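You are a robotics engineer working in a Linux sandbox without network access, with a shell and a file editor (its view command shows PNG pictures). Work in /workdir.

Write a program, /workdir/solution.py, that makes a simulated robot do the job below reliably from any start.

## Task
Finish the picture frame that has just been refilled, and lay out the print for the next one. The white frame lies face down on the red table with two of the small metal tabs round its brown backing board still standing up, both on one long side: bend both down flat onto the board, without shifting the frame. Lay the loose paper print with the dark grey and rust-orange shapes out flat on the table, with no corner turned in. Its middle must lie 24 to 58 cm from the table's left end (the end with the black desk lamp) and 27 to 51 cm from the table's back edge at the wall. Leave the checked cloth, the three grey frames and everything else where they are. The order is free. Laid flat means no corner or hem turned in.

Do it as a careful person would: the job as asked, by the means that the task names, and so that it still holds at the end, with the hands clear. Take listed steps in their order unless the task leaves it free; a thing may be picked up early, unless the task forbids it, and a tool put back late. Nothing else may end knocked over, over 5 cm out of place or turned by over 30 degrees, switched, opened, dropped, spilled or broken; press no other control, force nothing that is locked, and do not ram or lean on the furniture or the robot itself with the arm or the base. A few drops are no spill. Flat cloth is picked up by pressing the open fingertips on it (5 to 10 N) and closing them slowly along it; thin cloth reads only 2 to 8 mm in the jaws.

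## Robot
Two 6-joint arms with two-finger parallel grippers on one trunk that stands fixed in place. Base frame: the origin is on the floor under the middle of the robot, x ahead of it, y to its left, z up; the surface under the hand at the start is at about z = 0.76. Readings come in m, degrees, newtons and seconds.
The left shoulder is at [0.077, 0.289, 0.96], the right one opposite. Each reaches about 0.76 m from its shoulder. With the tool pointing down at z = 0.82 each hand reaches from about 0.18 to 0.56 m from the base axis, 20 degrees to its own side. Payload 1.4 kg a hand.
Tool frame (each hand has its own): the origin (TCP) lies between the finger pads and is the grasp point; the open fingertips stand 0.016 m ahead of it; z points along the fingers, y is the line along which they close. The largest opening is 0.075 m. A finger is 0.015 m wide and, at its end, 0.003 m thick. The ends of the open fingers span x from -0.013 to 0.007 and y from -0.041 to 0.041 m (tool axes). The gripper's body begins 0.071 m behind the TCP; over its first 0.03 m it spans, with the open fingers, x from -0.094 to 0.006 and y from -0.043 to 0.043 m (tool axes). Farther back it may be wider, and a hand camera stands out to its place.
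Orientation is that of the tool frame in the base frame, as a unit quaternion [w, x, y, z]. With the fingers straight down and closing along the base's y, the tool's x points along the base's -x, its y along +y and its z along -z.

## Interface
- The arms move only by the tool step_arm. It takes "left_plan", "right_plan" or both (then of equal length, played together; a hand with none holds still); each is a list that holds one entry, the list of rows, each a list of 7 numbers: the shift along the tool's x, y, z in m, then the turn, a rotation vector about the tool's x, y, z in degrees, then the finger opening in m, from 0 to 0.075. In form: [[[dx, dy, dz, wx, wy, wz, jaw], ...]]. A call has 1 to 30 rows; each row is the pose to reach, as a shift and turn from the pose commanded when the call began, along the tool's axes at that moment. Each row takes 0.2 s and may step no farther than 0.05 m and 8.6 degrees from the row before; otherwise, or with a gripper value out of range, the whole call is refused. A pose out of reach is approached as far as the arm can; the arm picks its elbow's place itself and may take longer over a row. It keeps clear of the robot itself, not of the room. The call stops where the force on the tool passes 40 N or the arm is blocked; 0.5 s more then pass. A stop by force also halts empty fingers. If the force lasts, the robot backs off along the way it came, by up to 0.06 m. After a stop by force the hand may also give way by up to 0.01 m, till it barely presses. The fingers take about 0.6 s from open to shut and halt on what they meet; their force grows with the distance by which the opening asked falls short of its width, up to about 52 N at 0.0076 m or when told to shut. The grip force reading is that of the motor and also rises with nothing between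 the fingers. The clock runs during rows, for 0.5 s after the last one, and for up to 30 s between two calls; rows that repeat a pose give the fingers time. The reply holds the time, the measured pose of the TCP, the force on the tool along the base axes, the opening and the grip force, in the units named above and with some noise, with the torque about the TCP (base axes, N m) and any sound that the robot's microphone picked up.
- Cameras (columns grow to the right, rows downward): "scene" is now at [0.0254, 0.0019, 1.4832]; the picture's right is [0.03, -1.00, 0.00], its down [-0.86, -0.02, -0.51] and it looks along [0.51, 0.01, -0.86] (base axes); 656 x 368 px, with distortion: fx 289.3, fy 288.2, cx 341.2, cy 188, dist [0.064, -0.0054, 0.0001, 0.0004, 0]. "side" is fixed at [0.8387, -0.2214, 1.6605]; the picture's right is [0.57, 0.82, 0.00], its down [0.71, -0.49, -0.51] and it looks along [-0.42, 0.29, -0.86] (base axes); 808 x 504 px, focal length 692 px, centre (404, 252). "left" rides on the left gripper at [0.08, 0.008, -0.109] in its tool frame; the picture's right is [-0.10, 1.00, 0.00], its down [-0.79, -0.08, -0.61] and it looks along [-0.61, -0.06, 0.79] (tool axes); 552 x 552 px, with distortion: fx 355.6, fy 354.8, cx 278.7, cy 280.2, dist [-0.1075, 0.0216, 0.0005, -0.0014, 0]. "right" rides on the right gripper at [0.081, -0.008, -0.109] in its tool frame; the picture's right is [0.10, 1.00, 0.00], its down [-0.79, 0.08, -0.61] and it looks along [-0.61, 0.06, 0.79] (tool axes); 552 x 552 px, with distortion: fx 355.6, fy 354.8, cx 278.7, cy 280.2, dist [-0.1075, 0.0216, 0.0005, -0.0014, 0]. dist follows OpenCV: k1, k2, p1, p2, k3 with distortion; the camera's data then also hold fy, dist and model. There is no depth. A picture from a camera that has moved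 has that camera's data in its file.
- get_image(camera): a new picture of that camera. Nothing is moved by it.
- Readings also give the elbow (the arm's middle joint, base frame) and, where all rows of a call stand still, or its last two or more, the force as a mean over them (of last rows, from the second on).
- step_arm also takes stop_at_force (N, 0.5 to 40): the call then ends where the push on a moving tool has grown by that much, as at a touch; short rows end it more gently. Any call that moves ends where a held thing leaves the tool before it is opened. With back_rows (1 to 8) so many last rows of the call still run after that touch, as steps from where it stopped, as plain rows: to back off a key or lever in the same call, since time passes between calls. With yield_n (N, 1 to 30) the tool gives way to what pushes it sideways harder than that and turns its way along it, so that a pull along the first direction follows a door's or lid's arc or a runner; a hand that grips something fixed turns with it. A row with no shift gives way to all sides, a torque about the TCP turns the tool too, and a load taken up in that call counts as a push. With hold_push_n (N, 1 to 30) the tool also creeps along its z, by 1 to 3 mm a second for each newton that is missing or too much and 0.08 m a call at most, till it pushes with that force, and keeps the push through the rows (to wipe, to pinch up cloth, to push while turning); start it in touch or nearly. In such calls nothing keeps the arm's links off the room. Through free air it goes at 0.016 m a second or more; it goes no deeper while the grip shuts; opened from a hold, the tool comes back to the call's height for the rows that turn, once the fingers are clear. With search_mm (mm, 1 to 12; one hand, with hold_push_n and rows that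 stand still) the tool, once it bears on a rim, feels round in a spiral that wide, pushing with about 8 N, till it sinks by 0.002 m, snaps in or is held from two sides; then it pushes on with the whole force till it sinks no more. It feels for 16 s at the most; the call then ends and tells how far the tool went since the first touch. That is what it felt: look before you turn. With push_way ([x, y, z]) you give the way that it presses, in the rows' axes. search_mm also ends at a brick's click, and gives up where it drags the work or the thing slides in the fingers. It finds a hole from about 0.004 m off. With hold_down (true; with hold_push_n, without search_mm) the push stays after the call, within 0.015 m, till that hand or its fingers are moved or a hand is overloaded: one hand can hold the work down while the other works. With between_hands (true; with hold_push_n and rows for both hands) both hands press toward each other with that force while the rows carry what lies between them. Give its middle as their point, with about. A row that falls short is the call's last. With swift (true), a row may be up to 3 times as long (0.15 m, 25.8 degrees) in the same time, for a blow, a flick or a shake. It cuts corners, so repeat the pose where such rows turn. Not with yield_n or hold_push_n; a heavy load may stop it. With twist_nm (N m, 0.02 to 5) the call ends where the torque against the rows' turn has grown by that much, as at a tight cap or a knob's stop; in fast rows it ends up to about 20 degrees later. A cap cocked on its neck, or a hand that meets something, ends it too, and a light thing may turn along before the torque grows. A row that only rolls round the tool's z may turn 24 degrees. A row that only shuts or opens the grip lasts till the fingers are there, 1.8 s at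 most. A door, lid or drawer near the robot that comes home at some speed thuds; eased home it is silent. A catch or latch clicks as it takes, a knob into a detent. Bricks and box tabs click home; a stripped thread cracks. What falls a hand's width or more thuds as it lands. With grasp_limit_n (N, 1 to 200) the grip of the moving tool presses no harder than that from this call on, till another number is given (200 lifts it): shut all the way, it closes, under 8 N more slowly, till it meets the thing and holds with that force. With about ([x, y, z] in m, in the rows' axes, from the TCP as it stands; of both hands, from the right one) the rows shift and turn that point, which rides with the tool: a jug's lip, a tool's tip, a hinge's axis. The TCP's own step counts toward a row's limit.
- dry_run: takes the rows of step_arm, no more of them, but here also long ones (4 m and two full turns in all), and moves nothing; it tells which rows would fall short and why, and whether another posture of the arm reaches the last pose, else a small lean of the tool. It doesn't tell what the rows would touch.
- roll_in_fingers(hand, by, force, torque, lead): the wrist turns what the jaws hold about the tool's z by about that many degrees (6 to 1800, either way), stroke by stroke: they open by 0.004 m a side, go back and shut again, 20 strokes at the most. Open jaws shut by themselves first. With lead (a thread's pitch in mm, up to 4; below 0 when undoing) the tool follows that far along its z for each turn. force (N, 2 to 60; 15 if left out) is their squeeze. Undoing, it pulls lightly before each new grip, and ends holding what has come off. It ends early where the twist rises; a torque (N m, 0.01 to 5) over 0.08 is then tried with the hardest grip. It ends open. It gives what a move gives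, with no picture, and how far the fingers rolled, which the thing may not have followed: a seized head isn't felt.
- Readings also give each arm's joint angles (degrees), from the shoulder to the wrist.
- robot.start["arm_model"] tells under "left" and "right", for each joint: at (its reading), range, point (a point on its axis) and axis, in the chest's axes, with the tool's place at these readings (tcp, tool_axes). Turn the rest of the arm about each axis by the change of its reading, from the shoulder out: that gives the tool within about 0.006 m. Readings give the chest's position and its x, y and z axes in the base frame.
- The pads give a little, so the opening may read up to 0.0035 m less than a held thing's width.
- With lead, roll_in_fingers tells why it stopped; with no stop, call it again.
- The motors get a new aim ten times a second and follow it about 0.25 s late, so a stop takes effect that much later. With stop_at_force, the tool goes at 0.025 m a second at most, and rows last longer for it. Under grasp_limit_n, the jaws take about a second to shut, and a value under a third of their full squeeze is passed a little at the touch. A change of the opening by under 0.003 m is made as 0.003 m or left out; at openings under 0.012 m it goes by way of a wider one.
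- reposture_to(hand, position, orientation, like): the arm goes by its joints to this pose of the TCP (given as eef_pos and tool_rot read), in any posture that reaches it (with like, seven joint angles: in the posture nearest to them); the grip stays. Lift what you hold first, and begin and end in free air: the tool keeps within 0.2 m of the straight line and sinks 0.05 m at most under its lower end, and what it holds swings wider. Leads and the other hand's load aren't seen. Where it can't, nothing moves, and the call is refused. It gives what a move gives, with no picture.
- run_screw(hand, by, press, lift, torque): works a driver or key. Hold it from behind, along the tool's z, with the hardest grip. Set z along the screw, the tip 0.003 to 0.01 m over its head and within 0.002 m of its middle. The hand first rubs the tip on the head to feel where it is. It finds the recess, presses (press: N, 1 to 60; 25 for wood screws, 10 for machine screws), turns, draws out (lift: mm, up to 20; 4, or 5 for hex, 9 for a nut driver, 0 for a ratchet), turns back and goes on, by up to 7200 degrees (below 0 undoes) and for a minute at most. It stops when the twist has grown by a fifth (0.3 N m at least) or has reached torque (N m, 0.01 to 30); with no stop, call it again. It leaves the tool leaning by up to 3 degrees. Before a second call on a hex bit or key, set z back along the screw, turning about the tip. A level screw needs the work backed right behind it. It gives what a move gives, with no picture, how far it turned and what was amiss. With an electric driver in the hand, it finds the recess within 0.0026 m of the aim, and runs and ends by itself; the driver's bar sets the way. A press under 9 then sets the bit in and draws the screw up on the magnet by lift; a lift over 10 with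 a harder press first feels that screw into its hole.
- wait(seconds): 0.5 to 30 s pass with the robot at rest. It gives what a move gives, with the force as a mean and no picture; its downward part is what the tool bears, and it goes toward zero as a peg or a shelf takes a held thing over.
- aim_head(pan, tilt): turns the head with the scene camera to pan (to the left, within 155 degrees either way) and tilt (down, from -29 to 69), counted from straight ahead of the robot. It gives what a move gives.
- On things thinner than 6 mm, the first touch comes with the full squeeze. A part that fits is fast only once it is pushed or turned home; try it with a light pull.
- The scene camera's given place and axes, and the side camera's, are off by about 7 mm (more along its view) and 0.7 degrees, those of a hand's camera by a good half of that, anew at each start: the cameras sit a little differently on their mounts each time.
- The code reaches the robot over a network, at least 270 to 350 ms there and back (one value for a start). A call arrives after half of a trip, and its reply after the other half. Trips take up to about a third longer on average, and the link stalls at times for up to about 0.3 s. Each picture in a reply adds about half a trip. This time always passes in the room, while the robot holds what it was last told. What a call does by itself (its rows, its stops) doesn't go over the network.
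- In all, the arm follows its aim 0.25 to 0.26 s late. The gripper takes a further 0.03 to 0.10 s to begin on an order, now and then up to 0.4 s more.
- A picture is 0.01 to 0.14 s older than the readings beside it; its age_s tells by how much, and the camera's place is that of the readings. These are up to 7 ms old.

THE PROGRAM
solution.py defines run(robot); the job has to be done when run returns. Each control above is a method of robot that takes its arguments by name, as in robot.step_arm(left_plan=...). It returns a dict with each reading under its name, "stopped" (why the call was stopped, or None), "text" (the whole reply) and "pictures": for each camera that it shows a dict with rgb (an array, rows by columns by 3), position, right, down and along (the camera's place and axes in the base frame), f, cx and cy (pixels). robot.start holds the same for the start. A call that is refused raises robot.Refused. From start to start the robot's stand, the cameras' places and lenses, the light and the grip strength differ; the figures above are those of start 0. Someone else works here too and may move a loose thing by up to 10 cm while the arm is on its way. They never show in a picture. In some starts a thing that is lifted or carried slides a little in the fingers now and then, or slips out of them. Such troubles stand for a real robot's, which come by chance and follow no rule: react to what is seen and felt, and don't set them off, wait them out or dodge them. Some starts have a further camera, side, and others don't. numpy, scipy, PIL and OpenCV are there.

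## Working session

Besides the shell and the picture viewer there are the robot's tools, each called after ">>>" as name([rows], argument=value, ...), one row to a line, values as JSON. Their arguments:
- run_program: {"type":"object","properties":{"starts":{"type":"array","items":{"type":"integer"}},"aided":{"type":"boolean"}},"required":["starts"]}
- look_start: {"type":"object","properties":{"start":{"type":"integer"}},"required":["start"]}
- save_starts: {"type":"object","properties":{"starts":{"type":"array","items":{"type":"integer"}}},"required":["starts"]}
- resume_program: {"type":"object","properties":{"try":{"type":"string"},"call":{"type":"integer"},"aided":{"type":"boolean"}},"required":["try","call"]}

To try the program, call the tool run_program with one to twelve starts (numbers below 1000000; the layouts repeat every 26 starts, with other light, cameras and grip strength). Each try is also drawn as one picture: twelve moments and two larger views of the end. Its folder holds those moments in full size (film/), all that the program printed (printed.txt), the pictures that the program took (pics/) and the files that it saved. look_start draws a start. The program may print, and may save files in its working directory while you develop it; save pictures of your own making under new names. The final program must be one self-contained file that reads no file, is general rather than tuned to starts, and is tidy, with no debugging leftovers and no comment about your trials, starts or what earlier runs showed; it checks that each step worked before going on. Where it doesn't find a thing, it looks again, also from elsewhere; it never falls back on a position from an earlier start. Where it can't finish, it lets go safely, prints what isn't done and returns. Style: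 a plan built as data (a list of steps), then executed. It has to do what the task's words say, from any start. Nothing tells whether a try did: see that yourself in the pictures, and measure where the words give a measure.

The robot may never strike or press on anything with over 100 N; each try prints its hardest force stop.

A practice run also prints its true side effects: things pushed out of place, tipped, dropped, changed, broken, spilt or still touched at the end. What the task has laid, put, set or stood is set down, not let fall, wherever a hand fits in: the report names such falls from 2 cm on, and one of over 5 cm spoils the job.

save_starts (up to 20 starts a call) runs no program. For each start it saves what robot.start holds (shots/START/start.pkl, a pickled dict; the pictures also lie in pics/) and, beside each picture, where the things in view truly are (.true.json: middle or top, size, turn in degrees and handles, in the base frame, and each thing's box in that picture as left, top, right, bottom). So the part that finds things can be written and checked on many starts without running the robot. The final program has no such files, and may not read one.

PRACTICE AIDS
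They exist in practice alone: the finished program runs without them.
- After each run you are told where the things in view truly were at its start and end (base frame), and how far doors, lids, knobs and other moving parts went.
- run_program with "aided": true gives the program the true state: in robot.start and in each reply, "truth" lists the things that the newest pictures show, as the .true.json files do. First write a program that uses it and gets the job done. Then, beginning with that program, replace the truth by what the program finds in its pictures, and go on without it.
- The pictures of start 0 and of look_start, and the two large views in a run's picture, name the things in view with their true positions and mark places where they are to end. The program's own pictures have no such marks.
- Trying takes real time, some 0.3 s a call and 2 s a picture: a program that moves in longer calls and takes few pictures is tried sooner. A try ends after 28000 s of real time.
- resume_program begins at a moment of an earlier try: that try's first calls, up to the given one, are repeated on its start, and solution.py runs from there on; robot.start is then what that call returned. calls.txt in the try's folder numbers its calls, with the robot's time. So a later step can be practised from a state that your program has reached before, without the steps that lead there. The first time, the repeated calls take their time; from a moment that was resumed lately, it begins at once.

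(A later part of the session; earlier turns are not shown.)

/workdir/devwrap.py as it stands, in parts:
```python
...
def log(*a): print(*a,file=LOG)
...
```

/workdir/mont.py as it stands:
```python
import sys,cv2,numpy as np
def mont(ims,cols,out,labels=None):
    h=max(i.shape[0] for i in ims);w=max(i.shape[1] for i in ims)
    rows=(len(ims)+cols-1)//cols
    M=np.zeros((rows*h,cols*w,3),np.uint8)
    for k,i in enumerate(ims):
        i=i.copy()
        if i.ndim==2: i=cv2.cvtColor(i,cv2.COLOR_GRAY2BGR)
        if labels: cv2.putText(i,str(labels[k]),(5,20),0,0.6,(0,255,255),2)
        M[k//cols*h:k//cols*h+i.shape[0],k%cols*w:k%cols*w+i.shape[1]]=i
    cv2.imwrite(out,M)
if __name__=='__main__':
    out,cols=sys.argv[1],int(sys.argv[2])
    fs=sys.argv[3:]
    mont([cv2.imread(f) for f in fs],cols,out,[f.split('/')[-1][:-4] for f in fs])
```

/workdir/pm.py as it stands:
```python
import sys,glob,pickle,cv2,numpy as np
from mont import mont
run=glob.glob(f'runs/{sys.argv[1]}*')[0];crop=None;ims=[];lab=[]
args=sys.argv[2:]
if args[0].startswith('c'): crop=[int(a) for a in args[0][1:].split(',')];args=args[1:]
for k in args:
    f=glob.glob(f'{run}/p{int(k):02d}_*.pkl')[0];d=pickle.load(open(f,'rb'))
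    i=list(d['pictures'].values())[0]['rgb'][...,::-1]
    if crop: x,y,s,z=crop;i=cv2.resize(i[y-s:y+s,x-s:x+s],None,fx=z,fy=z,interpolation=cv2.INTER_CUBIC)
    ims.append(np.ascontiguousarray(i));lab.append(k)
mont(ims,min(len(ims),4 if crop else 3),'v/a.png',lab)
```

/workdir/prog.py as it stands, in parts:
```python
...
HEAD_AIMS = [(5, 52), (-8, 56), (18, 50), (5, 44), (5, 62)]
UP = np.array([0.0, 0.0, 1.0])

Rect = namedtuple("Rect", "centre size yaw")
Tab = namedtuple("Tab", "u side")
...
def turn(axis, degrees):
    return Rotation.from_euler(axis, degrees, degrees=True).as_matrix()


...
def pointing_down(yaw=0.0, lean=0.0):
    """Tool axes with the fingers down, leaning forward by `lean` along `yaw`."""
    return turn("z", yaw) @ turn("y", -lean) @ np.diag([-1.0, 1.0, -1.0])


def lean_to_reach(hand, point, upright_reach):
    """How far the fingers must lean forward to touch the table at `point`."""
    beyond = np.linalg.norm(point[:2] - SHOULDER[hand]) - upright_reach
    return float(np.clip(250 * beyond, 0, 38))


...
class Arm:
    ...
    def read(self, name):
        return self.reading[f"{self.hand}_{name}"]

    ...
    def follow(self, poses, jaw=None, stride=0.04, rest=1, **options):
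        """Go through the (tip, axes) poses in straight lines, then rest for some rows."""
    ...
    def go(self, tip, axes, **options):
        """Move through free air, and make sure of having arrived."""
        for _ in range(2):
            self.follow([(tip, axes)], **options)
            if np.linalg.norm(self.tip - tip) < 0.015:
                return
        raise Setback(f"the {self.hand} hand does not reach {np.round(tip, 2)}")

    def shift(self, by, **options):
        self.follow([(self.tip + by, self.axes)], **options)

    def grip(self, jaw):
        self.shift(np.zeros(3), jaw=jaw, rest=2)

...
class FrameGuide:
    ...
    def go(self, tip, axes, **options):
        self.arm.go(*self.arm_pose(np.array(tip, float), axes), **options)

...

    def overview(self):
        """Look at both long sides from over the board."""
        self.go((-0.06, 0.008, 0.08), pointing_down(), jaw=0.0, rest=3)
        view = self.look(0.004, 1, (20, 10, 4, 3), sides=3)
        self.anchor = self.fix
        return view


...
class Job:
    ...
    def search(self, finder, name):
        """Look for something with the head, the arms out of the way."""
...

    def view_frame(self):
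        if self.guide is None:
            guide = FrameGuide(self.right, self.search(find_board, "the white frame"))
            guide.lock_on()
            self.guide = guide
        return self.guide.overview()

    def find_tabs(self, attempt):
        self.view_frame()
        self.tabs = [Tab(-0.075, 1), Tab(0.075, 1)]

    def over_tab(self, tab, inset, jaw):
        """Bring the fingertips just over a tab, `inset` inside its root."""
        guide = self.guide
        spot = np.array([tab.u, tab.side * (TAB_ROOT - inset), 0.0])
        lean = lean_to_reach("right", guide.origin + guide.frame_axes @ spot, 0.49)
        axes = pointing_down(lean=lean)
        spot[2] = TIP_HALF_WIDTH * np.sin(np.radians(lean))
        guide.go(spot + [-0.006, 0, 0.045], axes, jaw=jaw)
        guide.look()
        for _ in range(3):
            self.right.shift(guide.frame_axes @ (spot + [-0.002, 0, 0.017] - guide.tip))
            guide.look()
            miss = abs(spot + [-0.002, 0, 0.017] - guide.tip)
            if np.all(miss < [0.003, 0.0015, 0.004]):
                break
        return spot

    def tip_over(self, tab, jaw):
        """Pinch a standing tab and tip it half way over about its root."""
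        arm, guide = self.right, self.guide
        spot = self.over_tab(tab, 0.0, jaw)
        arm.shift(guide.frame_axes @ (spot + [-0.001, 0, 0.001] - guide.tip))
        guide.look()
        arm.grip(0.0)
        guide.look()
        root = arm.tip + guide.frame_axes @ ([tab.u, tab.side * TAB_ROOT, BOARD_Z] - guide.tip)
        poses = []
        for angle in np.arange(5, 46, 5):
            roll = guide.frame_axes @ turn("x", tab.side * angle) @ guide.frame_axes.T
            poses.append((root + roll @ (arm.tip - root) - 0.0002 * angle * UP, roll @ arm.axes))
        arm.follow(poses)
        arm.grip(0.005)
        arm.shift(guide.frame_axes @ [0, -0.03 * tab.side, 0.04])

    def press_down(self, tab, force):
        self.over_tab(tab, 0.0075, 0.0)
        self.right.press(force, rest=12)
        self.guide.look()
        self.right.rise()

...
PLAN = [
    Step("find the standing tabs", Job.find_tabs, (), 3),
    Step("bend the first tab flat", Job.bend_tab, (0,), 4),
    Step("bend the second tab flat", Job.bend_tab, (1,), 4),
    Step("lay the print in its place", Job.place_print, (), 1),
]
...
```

>>> run_program(starts=[0,1], aided=true)

```text
start 0: the program ran to its end; ended at 103 s after 70 calls; force stops 0; side effects: none; picture: runs/014_start0/film.png
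truly, at the start (base frame, m): rust abstract print middle [0.711, 0.019, 0.761], its own corners [[0.567, 0.131, 0.761], [0.557, -0.079, 0.761], [0.854, -0.092, 0.761], [0.864, 0.118, 0.761]], 100% lying open; near left table part top [0.615, 0.32, 0.76], turned -90.0 degrees; white frame bottom tab middle [0.306, -0.34, 0.772], turned to -0.0 degrees (shut 0.0, open 92.0); white frame backing board middle [0.45, -0.34, 0.77], turned -90.0 degrees; white frame pane middle [0.45, -0.34, 0.768], turned -90.0 degrees; white picture frame middle [0.45, -0.34, 0.768], turned -90.0 degrees; white frame lower right tab middle [0.375, -0.44, 0.772], turned to -0.0 degrees (shut 0.0, open 92.0); white frame hanger ring middle [0.567, -0.34, 0.773], turned to -0.0 degrees (shut 0.0, open 165.0); right table drawer middle [0.447, -0.183, 0.671], slid to 0.0 (shut 0.0, open 0.34); white frame upper right tab middle [0.525, -0.44, 0.772], turned to -0.0 degrees (shut 0.0, open 92.0); checked cloth middle [0.599, -0.132, 0.766], its own corners [[0.664, -0.178, 0.765], [0.681, -0.206, 0.763], [0.686, -0.2, 0.761], [0.602, -0.121, 0.77]], 26% lying open; left table drawer middle [0.447, 0.39, 0.671], slid to 0.0 (shut 0.0, open 0.34)
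truly, at the end (base frame, m): rust abstract print middle [0.67, 0.266, 0.76], its own corners [[0.525, 0.375, 0.76], [0.518, 0.166, 0.76], [0.815, 0.156, 0.76], [0.822, 0.366, 0.761]], 100% lying open; near left table part top [0.615, 0.32, 0.76], turned -90.0 degrees; white frame lower left tab middle [0.374, -0.235, 0.772], turned to -0.0 degrees (shut 0.0, open 92.0); white frame lower right tab middle [0.373, -0.436, 0.772], turned to -0.0 degrees (shut 0.0, open 92.0); white frame bottom tab middle [0.304, -0.335, 0.772], turned to -0.0 degrees (shut 0.0, open 92.0); white frame backing board middle [0.449, -0.336, 0.77], turned -91.0 degrees; white picture frame middle [0.449, -0.336, 0.768], turned -90.0 degrees; left table drawer middle [0.447, 0.39, 0.671], slid to 0.0 (shut 0.0, open 0.34); spray bottle middle [0.53, 0.65, 0.895], turned -80.0 degrees; dry-wipe marker middle [0.576, 0.546, 0.769], turned -108.0 degrees
truly, parts that move: white frame bottom tab turns from 0 (shut) to 92 (open) degrees: -0 at the start, -0 to -0 on the way, -0 at the end; white frame lower right tab turns from 0 (shut) to 92 (open) degrees: -0 at the start, -0 to -0 on the way, -0 at the end; white frame hanger ring turns from 0 (shut) to 165 (open) degrees: -0 at the start, -0 to -0 on the way, -0 at the end; right table drawer slides from 0 (shut) to 340 (open) mm: 0 at the start, 0 to 0 on the way, 0 at the end; white frame upper right tab turns from 0 (shut) to 92 (open) degrees: -0 at the start, -0 to -0 on the way, -0 at the end; left table drawer slides from 0 (shut) to 340 (open) mm: 0 at the start, 0 to 0 on the way, 0 at the end; spray bottle trigger turns from 0 (shut) to 20 (open) degrees: -0 at the start, -0 to -0 on the way, -0 at the end; white frame lower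 left tab turns from 0 (shut) to 92 (open) degrees: 90 at the start, -0 to 90 on the way, -0 at the end

start 1: the program ran to its end; ended at 102 s after 71 calls; force stops 0; side effects: none; picture: runs/014_start1/film.png
truly, at the start (base frame, m): rust abstract print middle [0.611, -0.031, 0.761], its own corners [[0.467, 0.081, 0.761], [0.457, -0.129, 0.761], [0.754, -0.142, 0.761], [0.764, 0.068, 0.761]], 100% lying open; near left table part top [0.515, 0.27, 0.76], turned -90.0 degrees; white frame upper left tab middle [0.425, -0.284, 0.779], turned to 90.0 degrees (shut 0.0, open 92.0); white frame backing board middle [0.35, -0.39, 0.77], turned -90.0 degrees; white frame bottom tab middle [0.206, -0.39, 0.772], turned to -0.0 degrees (shut 0.0, open 92.0); white frame pane middle [0.35, -0.39, 0.768], turned -90.0 degrees; white picture frame middle [0.35, -0.39, 0.768], turned -90.0 degrees; white frame lower right tab middle [0.275, -0.49, 0.772], turned to -0.0 degrees (shut 0.0, open 92.0); checked cloth middle [0.499, -0.182, 0.766], its own corners [[0.564, -0.228, 0.765], [0.581, -0.256, 0.763], [0.586, -0.25, 0.761], [0.502, -0.171, 0.77]], 26% lying open; white frame upper right tab middle [0.425, -0.49, 0.772], turned to -0.0 degrees (shut 0.0, open 92.0)
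truly, at the end (base frame, m): rust abstract print middle [0.551, 0.199, 0.76], its own corners [[0.388, 0.28, 0.76], [0.42, 0.073, 0.76], [0.713, 0.119, 0.76], [0.681, 0.326, 0.761]], 100% lying open; near left table part top [0.515, 0.27, 0.76], turned -90.0 degrees; white frame upper left tab middle [0.425, -0.29, 0.772], turned to -0.0 degrees (shut 0.0, open 92.0); white frame lower left tab middle [0.275, -0.29, 0.772], turned to -0.0 degrees (shut 0.0, open 92.0); white frame lower right tab middle [0.275, -0.491, 0.772], turned to -0.0 degrees (shut 0.0, open 92.0); white frame bottom tab middle [0.206, -0.391, 0.772], turned to -0.0 degrees (shut 0.0, open 92.0); white frame backing board middle [0.35, -0.39, 0.77], turned -90.0 degrees; white frame pane middle [0.35, -0.39, 0.768], turned -90.0 degrees; white picture frame middle [0.35, -0.391, 0.768], turned -90.0 degrees; white frame upper right tab middle [0.425, -0.491, 0.772], turned to -0.0 degrees (shut 0.0, open 92.0); spray bottle trigger middle [0.424, 0.636, 0.985], turned to -0.0 degrees (shut 0.0, open 20.0); spray bottle middle [0.43, 0.6, 0.895], turned -80.0 degrees; dry-wipe marker middle [0.476, 0.496, 0.769], turned -108.0 degrees; marker cap middle [0.525, 0.48, 0.769], turned -108.0 degrees; tumbler middle [0.58, 0.51, 0.806], turned -90.0 degrees; checked cloth middle [0.499, -0.182, 0.766], its own corners [[0.564, -0.228, 0.765], [0.581, -0.256, 0.763], [0.586, -0.25, 0.761], [0.502, -0.171, 0.77]], 26% lying open
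truly, parts that move: white frame upper left tab turns from 0 (shut) to 92 (open) degrees: 90 at the start, -0 to 90 on the way, -0 at the end; white frame bottom tab turns from 0 (shut) to 92 (open) degrees: -0 at the start, -0 to -0 on the way, -0 at the end; white frame lower right tab turns from 0 (shut) to 92 (open) degrees: -0 at the start, -0 to -0 on the way, -0 at the end; white frame upper right tab turns from 0 (shut) to 92 (open) degrees: -0 at the start, -0 to -0 on the way, -0 at the end; spray bottle trigger turns from 0 (shut) to 20 (open) degrees: -0 at the start, -0 to -0 on the way, -0 at the end; white frame lower left tab turns from 0 (shut) to 92 (open) degrees: 90 at the start, -0 to 90 on the way, -0 at the end; white frame top tab turns from 0 (shut) to 92 (open) degrees: -0 at the start, -0 to -0 on the way, -0 at the end; white frame hanger ring turns from 0 (shut) to 165 (open) degrees: -0 at the start, -0 to -0 on the way, -0 at the end
```

```bash
cd /workdir
cut -c1-230 runs/014_start0/log.txt; cat runs/014_start0/printed.txt
```

```text
view_frame ()
  [1] l t=2.8 n=9 p=(249.6 378.2 997.1) F=[0.8, -1.0, -1.9] gap=0.0752 G=0.0  
  [2] r t=5.1 n=7 p=(249.9 -450.5 997.2) F=[0.5, 0.3, -2.2] gap=0.0752 G=0.1  
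  [4] p00_scene.pkl fr=[0.45, -0.34],-90.0 pr=[0.711, 0.019],1.0
  [5] r t=9.2 n=6 p=(371.8 -320.6 976.5) F=[-5.0, -0.6, -1.9] gap=0.0 G=40.1  
  [6] p01_right.pkl cl=[0.599, -0.132] fr=[0.45, -0.34],-90.0 l=90.0 pr=[0.711, 0.019],1.0
       tip=(-69.8 19.1 188.3) shift=(10.7 9.6 3.8) turn=[-2.3 -0.6  0.6] te=(0.0 0.0 0.0)
  [7] r t=11.9 n=6 p=(384.0 -331.9 869.0) F=[0.6, 1.0, 2.1] gap=0.0752 G=0.1  
  [8] p02_right.pkl cl=[0.599, -0.132] fr=[0.45, -0.34],-90.0 l=90.0 pr=[0.711, 0.019],1.0
  [9] r t=14.2 n=4 p=(385.6 -331.3 868.6) F=[-3.8, 1.7, 0.1] gap=0.0 G=35.6  
  [10] p03_right.pkl cl=[0.599, -0.132] fr=[0.45, -0.34],-90.0 l=90.0 pr=[0.711, 0.019],1.0 u=90.0
       tip=(-63.9 9.0 77.0) shift=(10.6 10.1 3.6) turn=[-2.1 -0.5  0.9] te=(7.2 -0.6 3.3)
tip_over (Tab(u=-0.075, side=1), 0.014)
  [11] r t=16.4 n=4 p=(370.4 -235.0 839.3) F=[4.5, -0.9, 0.4] gap=0.014 G=0.0  
  [12] p04_right.pkl cl=[0.599, -0.132] fr=[0.45, -0.34],-90.0 l=90.0 pr=[0.711, 0.019],1.0
       tip=(-79.0 103.0 47.7) shift=(10.6 7.8 3.7) turn=[-2.3 -1.   0.7] te=(7.2 -0.6 3.3)
  [13] r t=18.3 n=2 p=(374.7 -233.0 812.5) F=[1.6, -0.3, 1.0] gap=0.014 G=0.1  
  [14] p05_right.pkl cl=[0.599, -0.132] fr=[0.45, -0.34],-90.0 l=90.0 pr=[0.711, 0.019],1.0
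       tip=(-74.1 104.6 20.8) shift=(11.0 7.4 3.7) turn=[-2.5 -0.9  0.6] te=(7.2 -0.6 3.3)
  [15] r t=20.3 n=2 p=(372.2 -232.3 792.7) F=[1.1, -1.2, 2.7] gap=0.014 G=0.1  
  [16] p06_right.pkl cl=[0.599, -0.132] fr=[0.45, -0.34],-90.0 l=90.0 pr=[0.711, 0.019],1.0
       tip=(-76.9 104.9 0.3) shift=(10.7 7.0 3.0) turn=[-2.5 -1.1  0.6] te=(7.2 -0.6 3.3)
  [17] r t=22.6 n=3 p=(372.0 -232.1 792.4) F=[-1.0, -1.1, 2.1] gap=0.0 G=49.4  
  [18] p07_right.pkl cl=[0.599, -0.132] fr=[0.45, -0.341],-90.0 pr=[0.711, 0.019],1.0
       tip=(-77.0 106.3 -0.3) shift=(10.9 8.1 2.7) turn=[-2.5 -1.2  0.5] te=(7.2 -0.6 3.3)
  [19] r t=26.1 n=10 p=(374.8 -244.6 790.0) F=[-2.4, -0.5, 7.7] gap=0.0 G=49.0  
  [20] r t=28.0 n=3 p=(374.7 -243.4 792.7) F=[-0.8, -0.7, 0.8] gap=0.006 G=0.1  
  [21] r t=29.4 n=3 p=(367.3 -270.9 810.5) F=[-2.7, 2.0, -1.6] gap=0.006 G=0.1  
press_down (Tab(u=-0.075, side=1), 14)
  [22] r t=31.9 n=8 p=(368.9 -242.8 836.4) F=[0.4, -0.2, -2.9] gap=0.0 G=40.1  
  [23] p08_right.pkl cl=[0.599, -0.132] fr=[0.448, -0.337],-91.0 l=43.9 pr=[0.711, 0.019],1.0
       tip=(-79.2 91.2 43.7) shift=(11.9 4.1 2.6) turn=[-2.4 -1.2  1.1] te=(7.2 -0.6 3.3)
  [24] r t=33.8 n=2 p=(377.4 -234.0 819.6) F=[-0.7, -0.7, 1.5] gap=0.0 G=40.0  
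  [25] p09_right.pkl cl=[0.599, -0.132] fr=[0.448, -0.337],-91.0 l=43.9 pr=[0.711, 0.019],1.0
       tip=(-70.5 99.6 27.5) shift=(11.5 3.6 3.4) turn=[-2.2 -1.3  1. ] te=(7.2 -0.6 3.3)
  [26] r t=35.7 n=2 p=(369.3 -234.9 808.0) F=[-2.2, -0.7, 1.4] gap=0.0 G=39.9  
  [27] p10_right.pkl cl=[0.599, -0.132] fr=[0.448, -0.337],-91.0 l=43.9 pr=[0.711, 0.019],1.0
       tip=(-78.7 98.7 15.6) shift=(11.5 3.7 3.1) turn=[-2.5 -1.1  1.1] te=(7.2 -0.6 3.3)
  [28] r t=39.8 n=13 p=(369.7 -237.0 786.5) F=[-1.7, -0.5, 13.9] gap=0.0 G=40.3 {'hold_push_n': 14} 
       ["right joints allow a turn about the tool's z of: [110.0, -130.0]"]
  [29] p11_right.pkl cl=[0.599, -0.132] fr=[0.448, -0.337],-91.0 l=-0.0 pr=[0.711, 0.019],1.0
       tip=(-78.2 95.5 -4.7) shift=(11.6 2.8 4.3) turn=[-2.6 -1.3  1.1] te=(7.2 -0.6 3.3)
  [30] r t=42.1 n=4 p=(366.8 -238.2 860.5) F=[-0.4, 0.1, -0.9] gap=0.0 G=39.8  
view_frame ()
  [31] r t=44.1 n=6 p=(390.3 -322.2 875.6) F=[-4.6, 1.2, -0.4] gap=0.0 G=40.0  
  [32] p12_right.pkl cl=[0.599, -0.132] fr=[0.448, -0.337],-91.0 l=-0.0 pr=[0.711, 0.019],1.0 u=90.0
       tip=(-57.7 14.3 83.9) shift=(11.9 6.3 3.6) turn=[-2.2 -0.6  1.4] te=(7.2 -0.6 3.3)
tip_over (Tab(u=0.075, side=1), 0.014)
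  [33] r t=46.8 n=6 p=(518.7 -232.9 838.5) F=[-9.8, -1.9, -0.7] gap=0.014 G=0.0  
  [34] p13_right.pkl cl=[0.599, -0.132] fr=[0.448, -0.337],-91.0 pr=[0.711, 0.019],1.0 u=90.0
       tip=(72.0 104.2 45.8) shift=(13.0 6.9 2.7) turn=[-2.2 -0.8  1.1] te=(7.2 -0.6 3.3)
  [35] r t=48.7 n=2 p=(518.8 -230.2 810.8) F=[0.3, -0.7, 0.2] gap=0.014 G=0.1  
  [36] p14_right.pkl cl=[0.599, -0.132] fr=[0.448, -0.337],-91.0 pr=[0.711, 0.019],1.0 u=90.0
       tip=(71.8 106.9 17.5) shift=(12.7 6.8 2.1) turn=[-2.3 -0.9  1.1] te=(7.2 -0.6 3.3)
  [37] r t=50.6 n=2 p=(521.4 -230.3 795.5) F=[0.4, -1.2, 1.5] gap=0.014 G=0.1  
  [38] p15_right.pkl cl=[0.599, -0.132] fr=[0.448, -0.337],-91.0 pr=[0.711, 0.019],1.0 u=90.0
       tip=(74.6 107.1 2.1) shift=(12.9 7.2 2.0) turn=[-2.3 -0.9  1.2] te=(7.2 -0.6 3.3)
  [39] r t=52.9 n=3 p=(520.9 -230.9 794.9) F=[-2.2, -0.4, 1.6] gap=0.0 G=49.6  
  [40] p16_right.pkl cl=[0.599, -0.132] fr=[0.448, -0.336],-90.0 pr=[0.711, 0.019],1.0
       tip=(74.3 106.5 1.1) shift=(13.1 7.1 1.6) turn=[-2.4 -1.   1.1] te=(7.2 -0.6 3.3)
  [41] r t=56.3 n=10 p=(522.4 -247.9 792.6) F=[-7.2, 0.1, 5.6] gap=0.0 G=49.0  
  [42] r t=58.4 n=3 p=(523.1 -248.6 793.6) F=[3.6, -0.3, 0.0] gap=0.006 G=0.1  
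  [43] r t=59.9 n=3 p=(522.3 -272.1 818.4) F=[0.3, -0.5, 0.0] gap=0.006 G=0.1  
press_down (Tab(u=0.075, side=1), 14)
  [44] r t=62.5 n=8 p=(514.1 -240.6 832.3) F=[2.8, 0.2, -0.5] gap=0.0 G=40.0  
  [45] p17_right.pkl cl=[0.599, -0.132] fr=[0.449, -0.336],-90.0 pr=[0.711, 0.019],1.0 u=45.4
       tip=(66.6 95.8 39.4) shift=(12.8 6.3 2.2) turn=[-2.3 -0.9  1.1] te=(7.2 -0.6 3.3)
  [46] r t=64.5 n=2 p=(518.4 -239.0 816.3) F=[-4.9, -1.7, 0.0] gap=0.0 G=40.2  
  [47] p18_right.pkl cl=[0.599, -0.132] fr=[0.449, -0.336],-90.0 pr=[0.711, 0.019],1.0 u=45.4
       tip=(71.0 97.2 23.0) shift=(12.8 6.1 2.0) turn=[-2.3 -0.9  1.1] te=(7.2 -0.6 3.3)
  [48] r t=66.3 n=2 p=(521.7 -237.3 809.0) F=[0.5, -0.6, 1.4] gap=0.0 G=40.4  
  [49] p19_right.pkl cl=[0.599, -0.132] fr=[0.449, -0.336],-90.0 pr=[0.711, 0.019],1.0 u=45.4
       tip=(74.3 98.9 15.7) shift=(12.8 6.1 1.9) turn=[-2.3 -1.   1.1] te=(7.2 -0.6 3.3)
  [50] r t=70.4 n=13 p=(524.1 -235.0 786.9) F=[4.5, 0.4, 11.7] gap=0.0 G=40.2 {'hold_push_n': 14} 
       ["right joints allow a turn about the tool's z of: [110.0, -130.0]"]
  [51] p20_right.pkl cl=[0.599, -0.132] fr=[0.449, -0.336],-90.0 pr=[0.711, 0.019],1.0 u=-0.0
       tip=(77.0 101.9 -5.4) shift=(12.8 6.8 3.1) turn=[-2.3 -1.   1.1] te=(7.2 -0.6 3.3)
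  [52] r t=72.7 n=4 p=(523.7 -236.0 856.4) F=[-6.8, -0.7, -0.2] gap=0.0 G=40.2  
view_frame ()
  [53] r t=75.1 n=8 p=(384.6 -326.8 867.7) F=[5.1, 0.1, 0.6] gap=0.0 G=39.9  
  [54] p21_right.pkl cl=[0.599, -0.132] fr=[0.449, -0.336],-90.0 l=-0.0 pr=[0.711, 0.019],1.0 u=-0.0
       tip=(-64.2 9.1 75.8) shift=(11.7 5.8 3.2) turn=[-2.1 -0.5  1.3] te=(7.2 -0.6 3.3)
  [55] r t=78.0 n=7 p=(252.0 -450.3 994.6) F=[0.0, 0.7, -2.2] gap=0.0 G=40.5  
  [56] p22_scene.pkl fr=[0.449, -0.336],-90.0 l=-0.0 pr=[0.711, 0.019],1.0 u=-0.0
  [57] p23_scene.pkl fr=[0.449, -0.336],-90.0 l=-0.0 pr=[0.711, 0.019],1.0 u=-0.0
  [58] l t=82.7 n=13 p=(615.0 109.5 891.0) F=[-6.8, 2.6, 0.2] gap=0.0 G=39.9  
  [59] l t=84.0 n=2 p=(612.0 111.1 867.8) F=[-4.0, 1.2, 0.6] gap=0.0 G=40.3  
  [60] l t=85.4 n=3 p=(616.7 109.7 809.4) F=[0.9, -0.4, 1.3] gap=0.0 G=40.7  
  [61] p24_scene.pkl cl=[0.599, -0.132] fr=[0.449, -0.336],-90.0 l=-0.0 pr=[0.711, 0.019],1.0 u=-0.0
  [62] p25_left.pkl cl=[0.599, -0.132] fr=[0.449, -0.336],-90.0 l=-0.0 pr=[0.711, 0.019],1.0 u=-0.0
  [63] l t=90.4 n=15 p=(620.1 107.5 771.1) F=[-5.2, 3.2, 3.6] gap=0.0 G=39.6 {'hold_push_n': 4} 
       ["left joints allow a turn about the tool's z of: [120.0, -120.0]"]
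  [64] p26_left.pkl cl=[0.599, -0.132] fr=[0.449, -0.336],-90.0 l=-0.0 pr=[0.714, 0.016],1.0 u=-0.0
  [65] l t=96.2 n=22 p=(607.9 347.9 765.1) F=[3.0, -3.4, 7.8] gap=0.0 G=40.0 {'hold_push_n': 4} 
       ["left joints allow a turn about the tool's z of: [90.0, -150.0]"]
  [66] p27_left.pkl fr=[0.449, -0.336],-90.0 l=-0.0 pr=[0.696, 0.247],1.0 u=-0.0
  [67] l t=98.4 n=4 p=(571.5 355.4 811.7) F=[-2.0, -0.4, -3.7] gap=0.0 G=40.2  
  [68] l t=99.9 n=3 p=(571.3 356.3 887.2) F=[1.4, -1.3, -0.6] gap=0.0 G=40.2  
  [69] l t=102.7 n=10 p=(254.2 377.9 1001.3) F=[3.2, -0.4, 1.9] gap=0.0 G=40.3  
  [70] p28_scene.pkl fr=[0.449, -0.336],-90.0 l=-0.0 pr=[0.67, 0.266],1.0 u=-0.0
```

```bash
cd /workdir && python3 pm.py 014_start0 1 2 3 21 24 25
```

```text
(no output)
```

View /workdir/v/a.png

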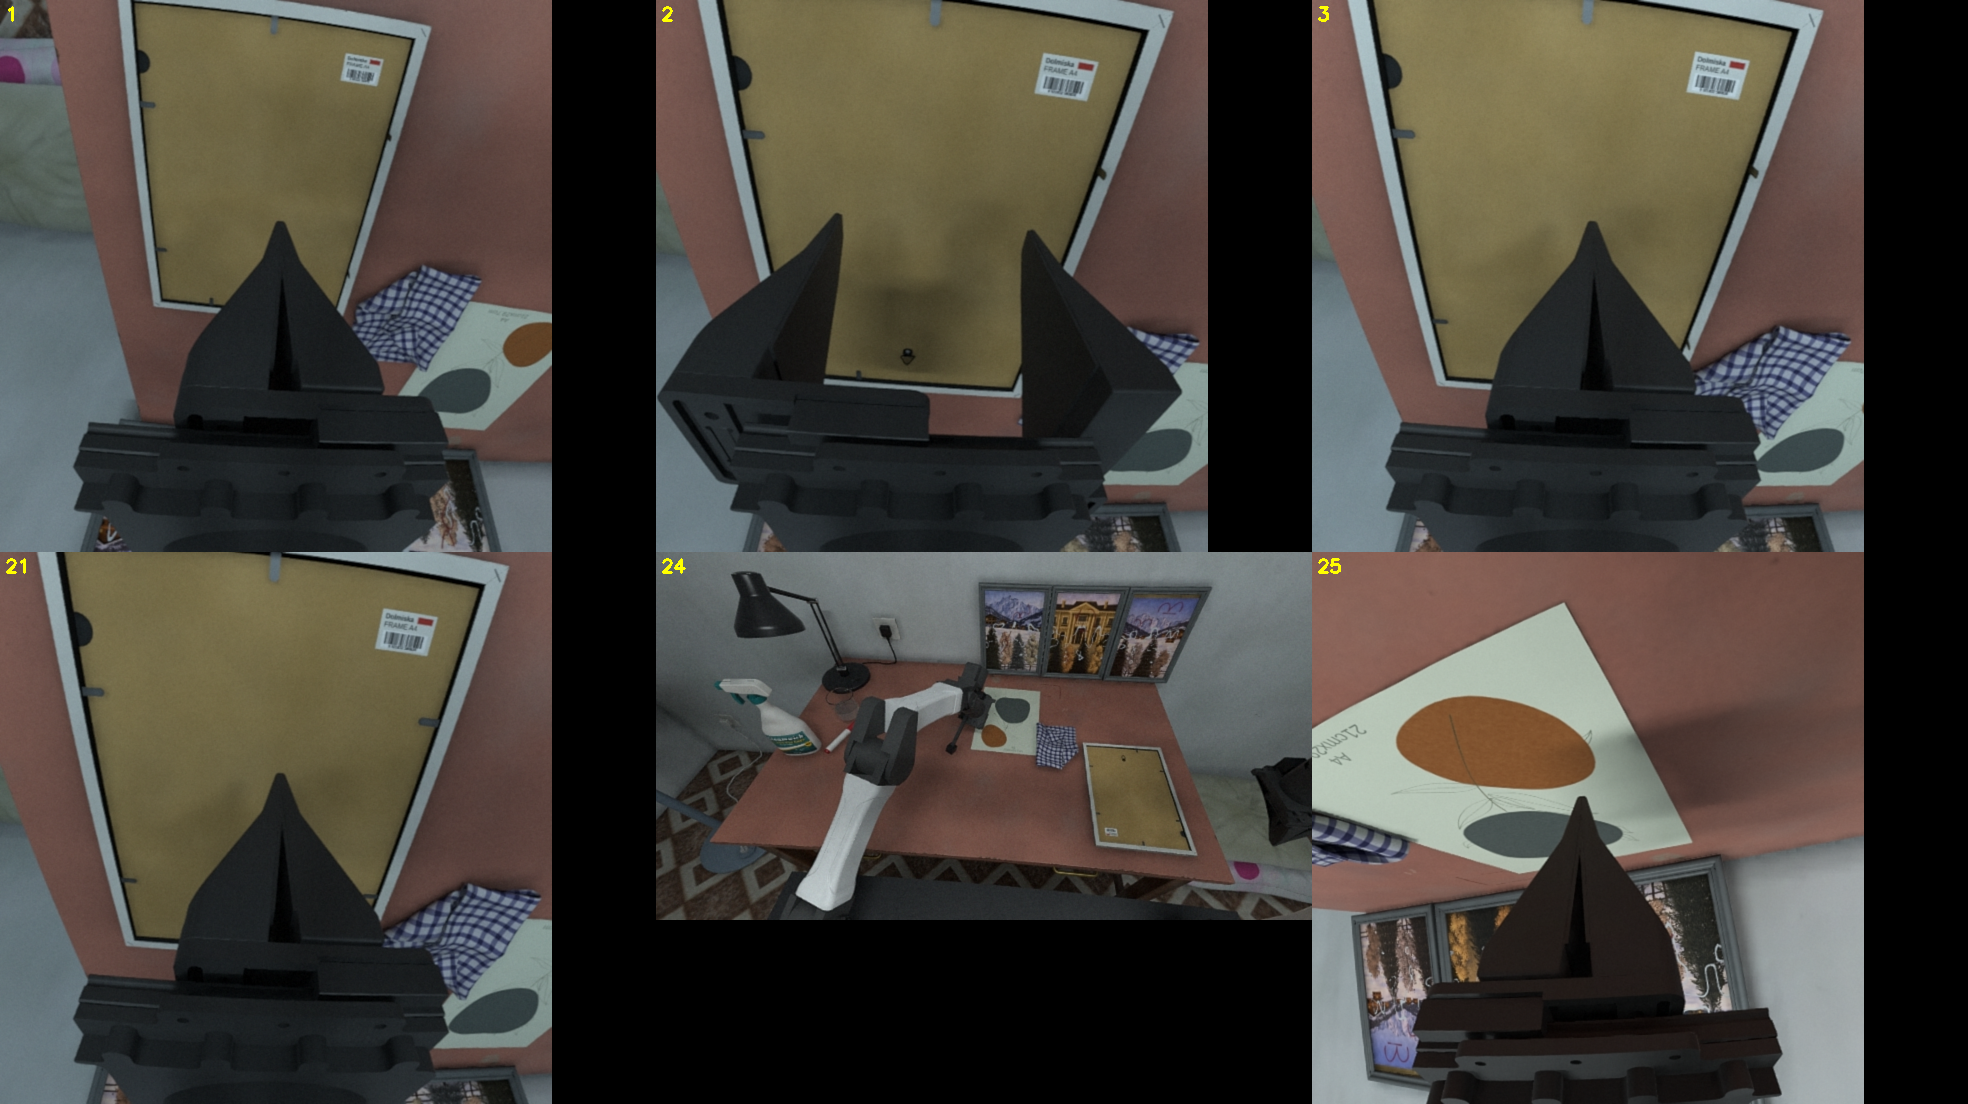

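```bash
cd /workdir && python3 - <<'E'
s=open('prog.py').read()
s=s.replace('''    def overview(self):
        """Look at both long sides from over the board."""
        self.go((-0.06, 0.008, 0.08), pointing_down(), jaw=0.0, rest=3)
''','''    def lean_at(self, point):
        return lean_to_reach(self.arm.hand, self.origin + self.frame_axes @ point, 0.49)

    def overview(self, u):
        """Look from over the board at both long sides around `u`."""
        spot = np.array([u, 0.008, 0.08])
        self.go(spot, pointing_down(lean=self.lean_at(spot)), jaw=0.0, rest=2)
''')
s=s.replace('''    def view_frame(self):''','''    def view_frame(self, u):''').replace('return self.guide.overview()','return self.guide.overview(u)')
s=s.replace('''        self.view_frame()
        self.tabs''','''        self.view_frame(-0.07)
        self.view_frame(0.07)
        self.tabs''')
s=s.replace('''        if self.guide is None:
            self.view_frame()
        self.tip_over(tab, 0.014)
        self.press_down(tab, 14)
        self.view_frame()
''','''        self.view_frame(tab.u)
        self.tip_over(tab, 0.014)
        self.view_frame(tab.u)
        self.press_down(tab, 14)
        self.view_frame(tab.u)
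''')
s=s.replace('''lean = lean_to_reach("right", guide.origin + guide.frame_axes @ spot, 0.49)''','lean = guide.lean_at(spot)')
s=s.replace('''        poses = []
        for angle in np.arange(5, 46, 5):
            roll = guide.frame_axes @ turn("x", tab.side * angle) @ guide.frame_axes.T
            poses.append((root + roll @ (arm.tip - root) - 0.0002 * angle * UP, roll @ arm.axes))
        arm.follow(poses)
        arm.grip(0.005)
''','''        poses = []
        for angle, sink in ROLL:
            roll = guide.frame_axes @ turn("x", tab.side * angle) @ guide.frame_axes.T
            poses.append((root + roll @ (arm.tip - root) - sink * UP, roll @ arm.axes))
        arm.follow(poses)
        arm.grip(0.005)
''')
s=s.replace('UP = np.array([0.0, 0.0, 1.0])\n','UP = np.array([0.0, 0.0, 1.0])\nROLL = [(a, 0.0002 * a) for a in range(5, 46, 5)]\n')
s=s.replace("arm.shift(guide.frame_axes @ [0, -0.03 * tab.side, 0.04])","arm.shift(guide.frame_axes @ [0, -0.03 * tab.side, 0.055])")
open('prog.py','w').write(s)
E
cat > solution.py <<'E'
import sys
sys.path.insert(0,'/workdir')
def patch(prog,px):
    prog.PLAN[:]=prog.PLAN[:3]
    prog.ROLL[:]=[(0,0.006),(0,0.012)]+[(a,0.012+0.0001*a) for a in range(5,46,5)]
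def run(robot):
    import devwrap
    devwrap.run(robot,patch)
E
cat > fr.py <<'E'
import sys,glob,re
for d in sorted(glob.glob(f'runs/{sys.argv[1]}*'),key=lambda s:int(s.split('start')[1])):
    out=[];last=None;sec=''
    for l in open(d+'/log.txt'):
        if not l.startswith(' '):
            sec=l.split()[0]
            if sec in('tip_over','press_down'): out.append('|'+sec[:5])
        m=re.search(r'fr=\[(.*?), (.*?)\],(\S+)',l)
        if m:
            f=(round(float(m[1])*1000),round(float(m[2])*1000),round(float(m[3])))
            if last is None: f0=f
            if f!=last: out.append(str(tuple(a-b for a,b in zip(f,f0))).replace(' ',''))
            last=f
        m=re.search(r' n=(1\d) .*F=\[.*, (.*?)\] gap',l)
        if m and sec in('tip_over','press_down'): out.append('F'+m[2])
        m=re.search(r'G=(\S+)',l)
        if m and sec=='tip_over' and 'n=3' in l and float(m[1])>5: out.append('G'+m[1])
        if sec=='view_frame' and 'right.pkl' in l: out.append(','.join(re.findall(r' ([lu]=\S+)',l)))
    print(d[5:],' '.join(out),open(d+'/printed.txt').read().strip())
E
python3 fr.py 014
```

```text
014_start0 (0,0,0) l=90.0 l=90.0 l=90.0,u=90.0 |tip_o G49.4 (0,-1,0) F7.7 |press (-2,3,-1) F13.9 l=-0.0,u=90.0 |tip_o G49.6 (-2,4,0) F5.6 |press (-1,4,0) F11.7 l=-0.0,u=-0.0 
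014_start1 (0,0,0) l=90.0,u=90.0 l=90.0,u=90.0 l=90.0,u=90.0 |tip_o G48.4 (0,-1,0) F5.9 |press F14.7 l=-0.0,u=90.0 |tip_o G48.2 F4.8 |press F12.9 l=-0.0,u=-0.0 
```

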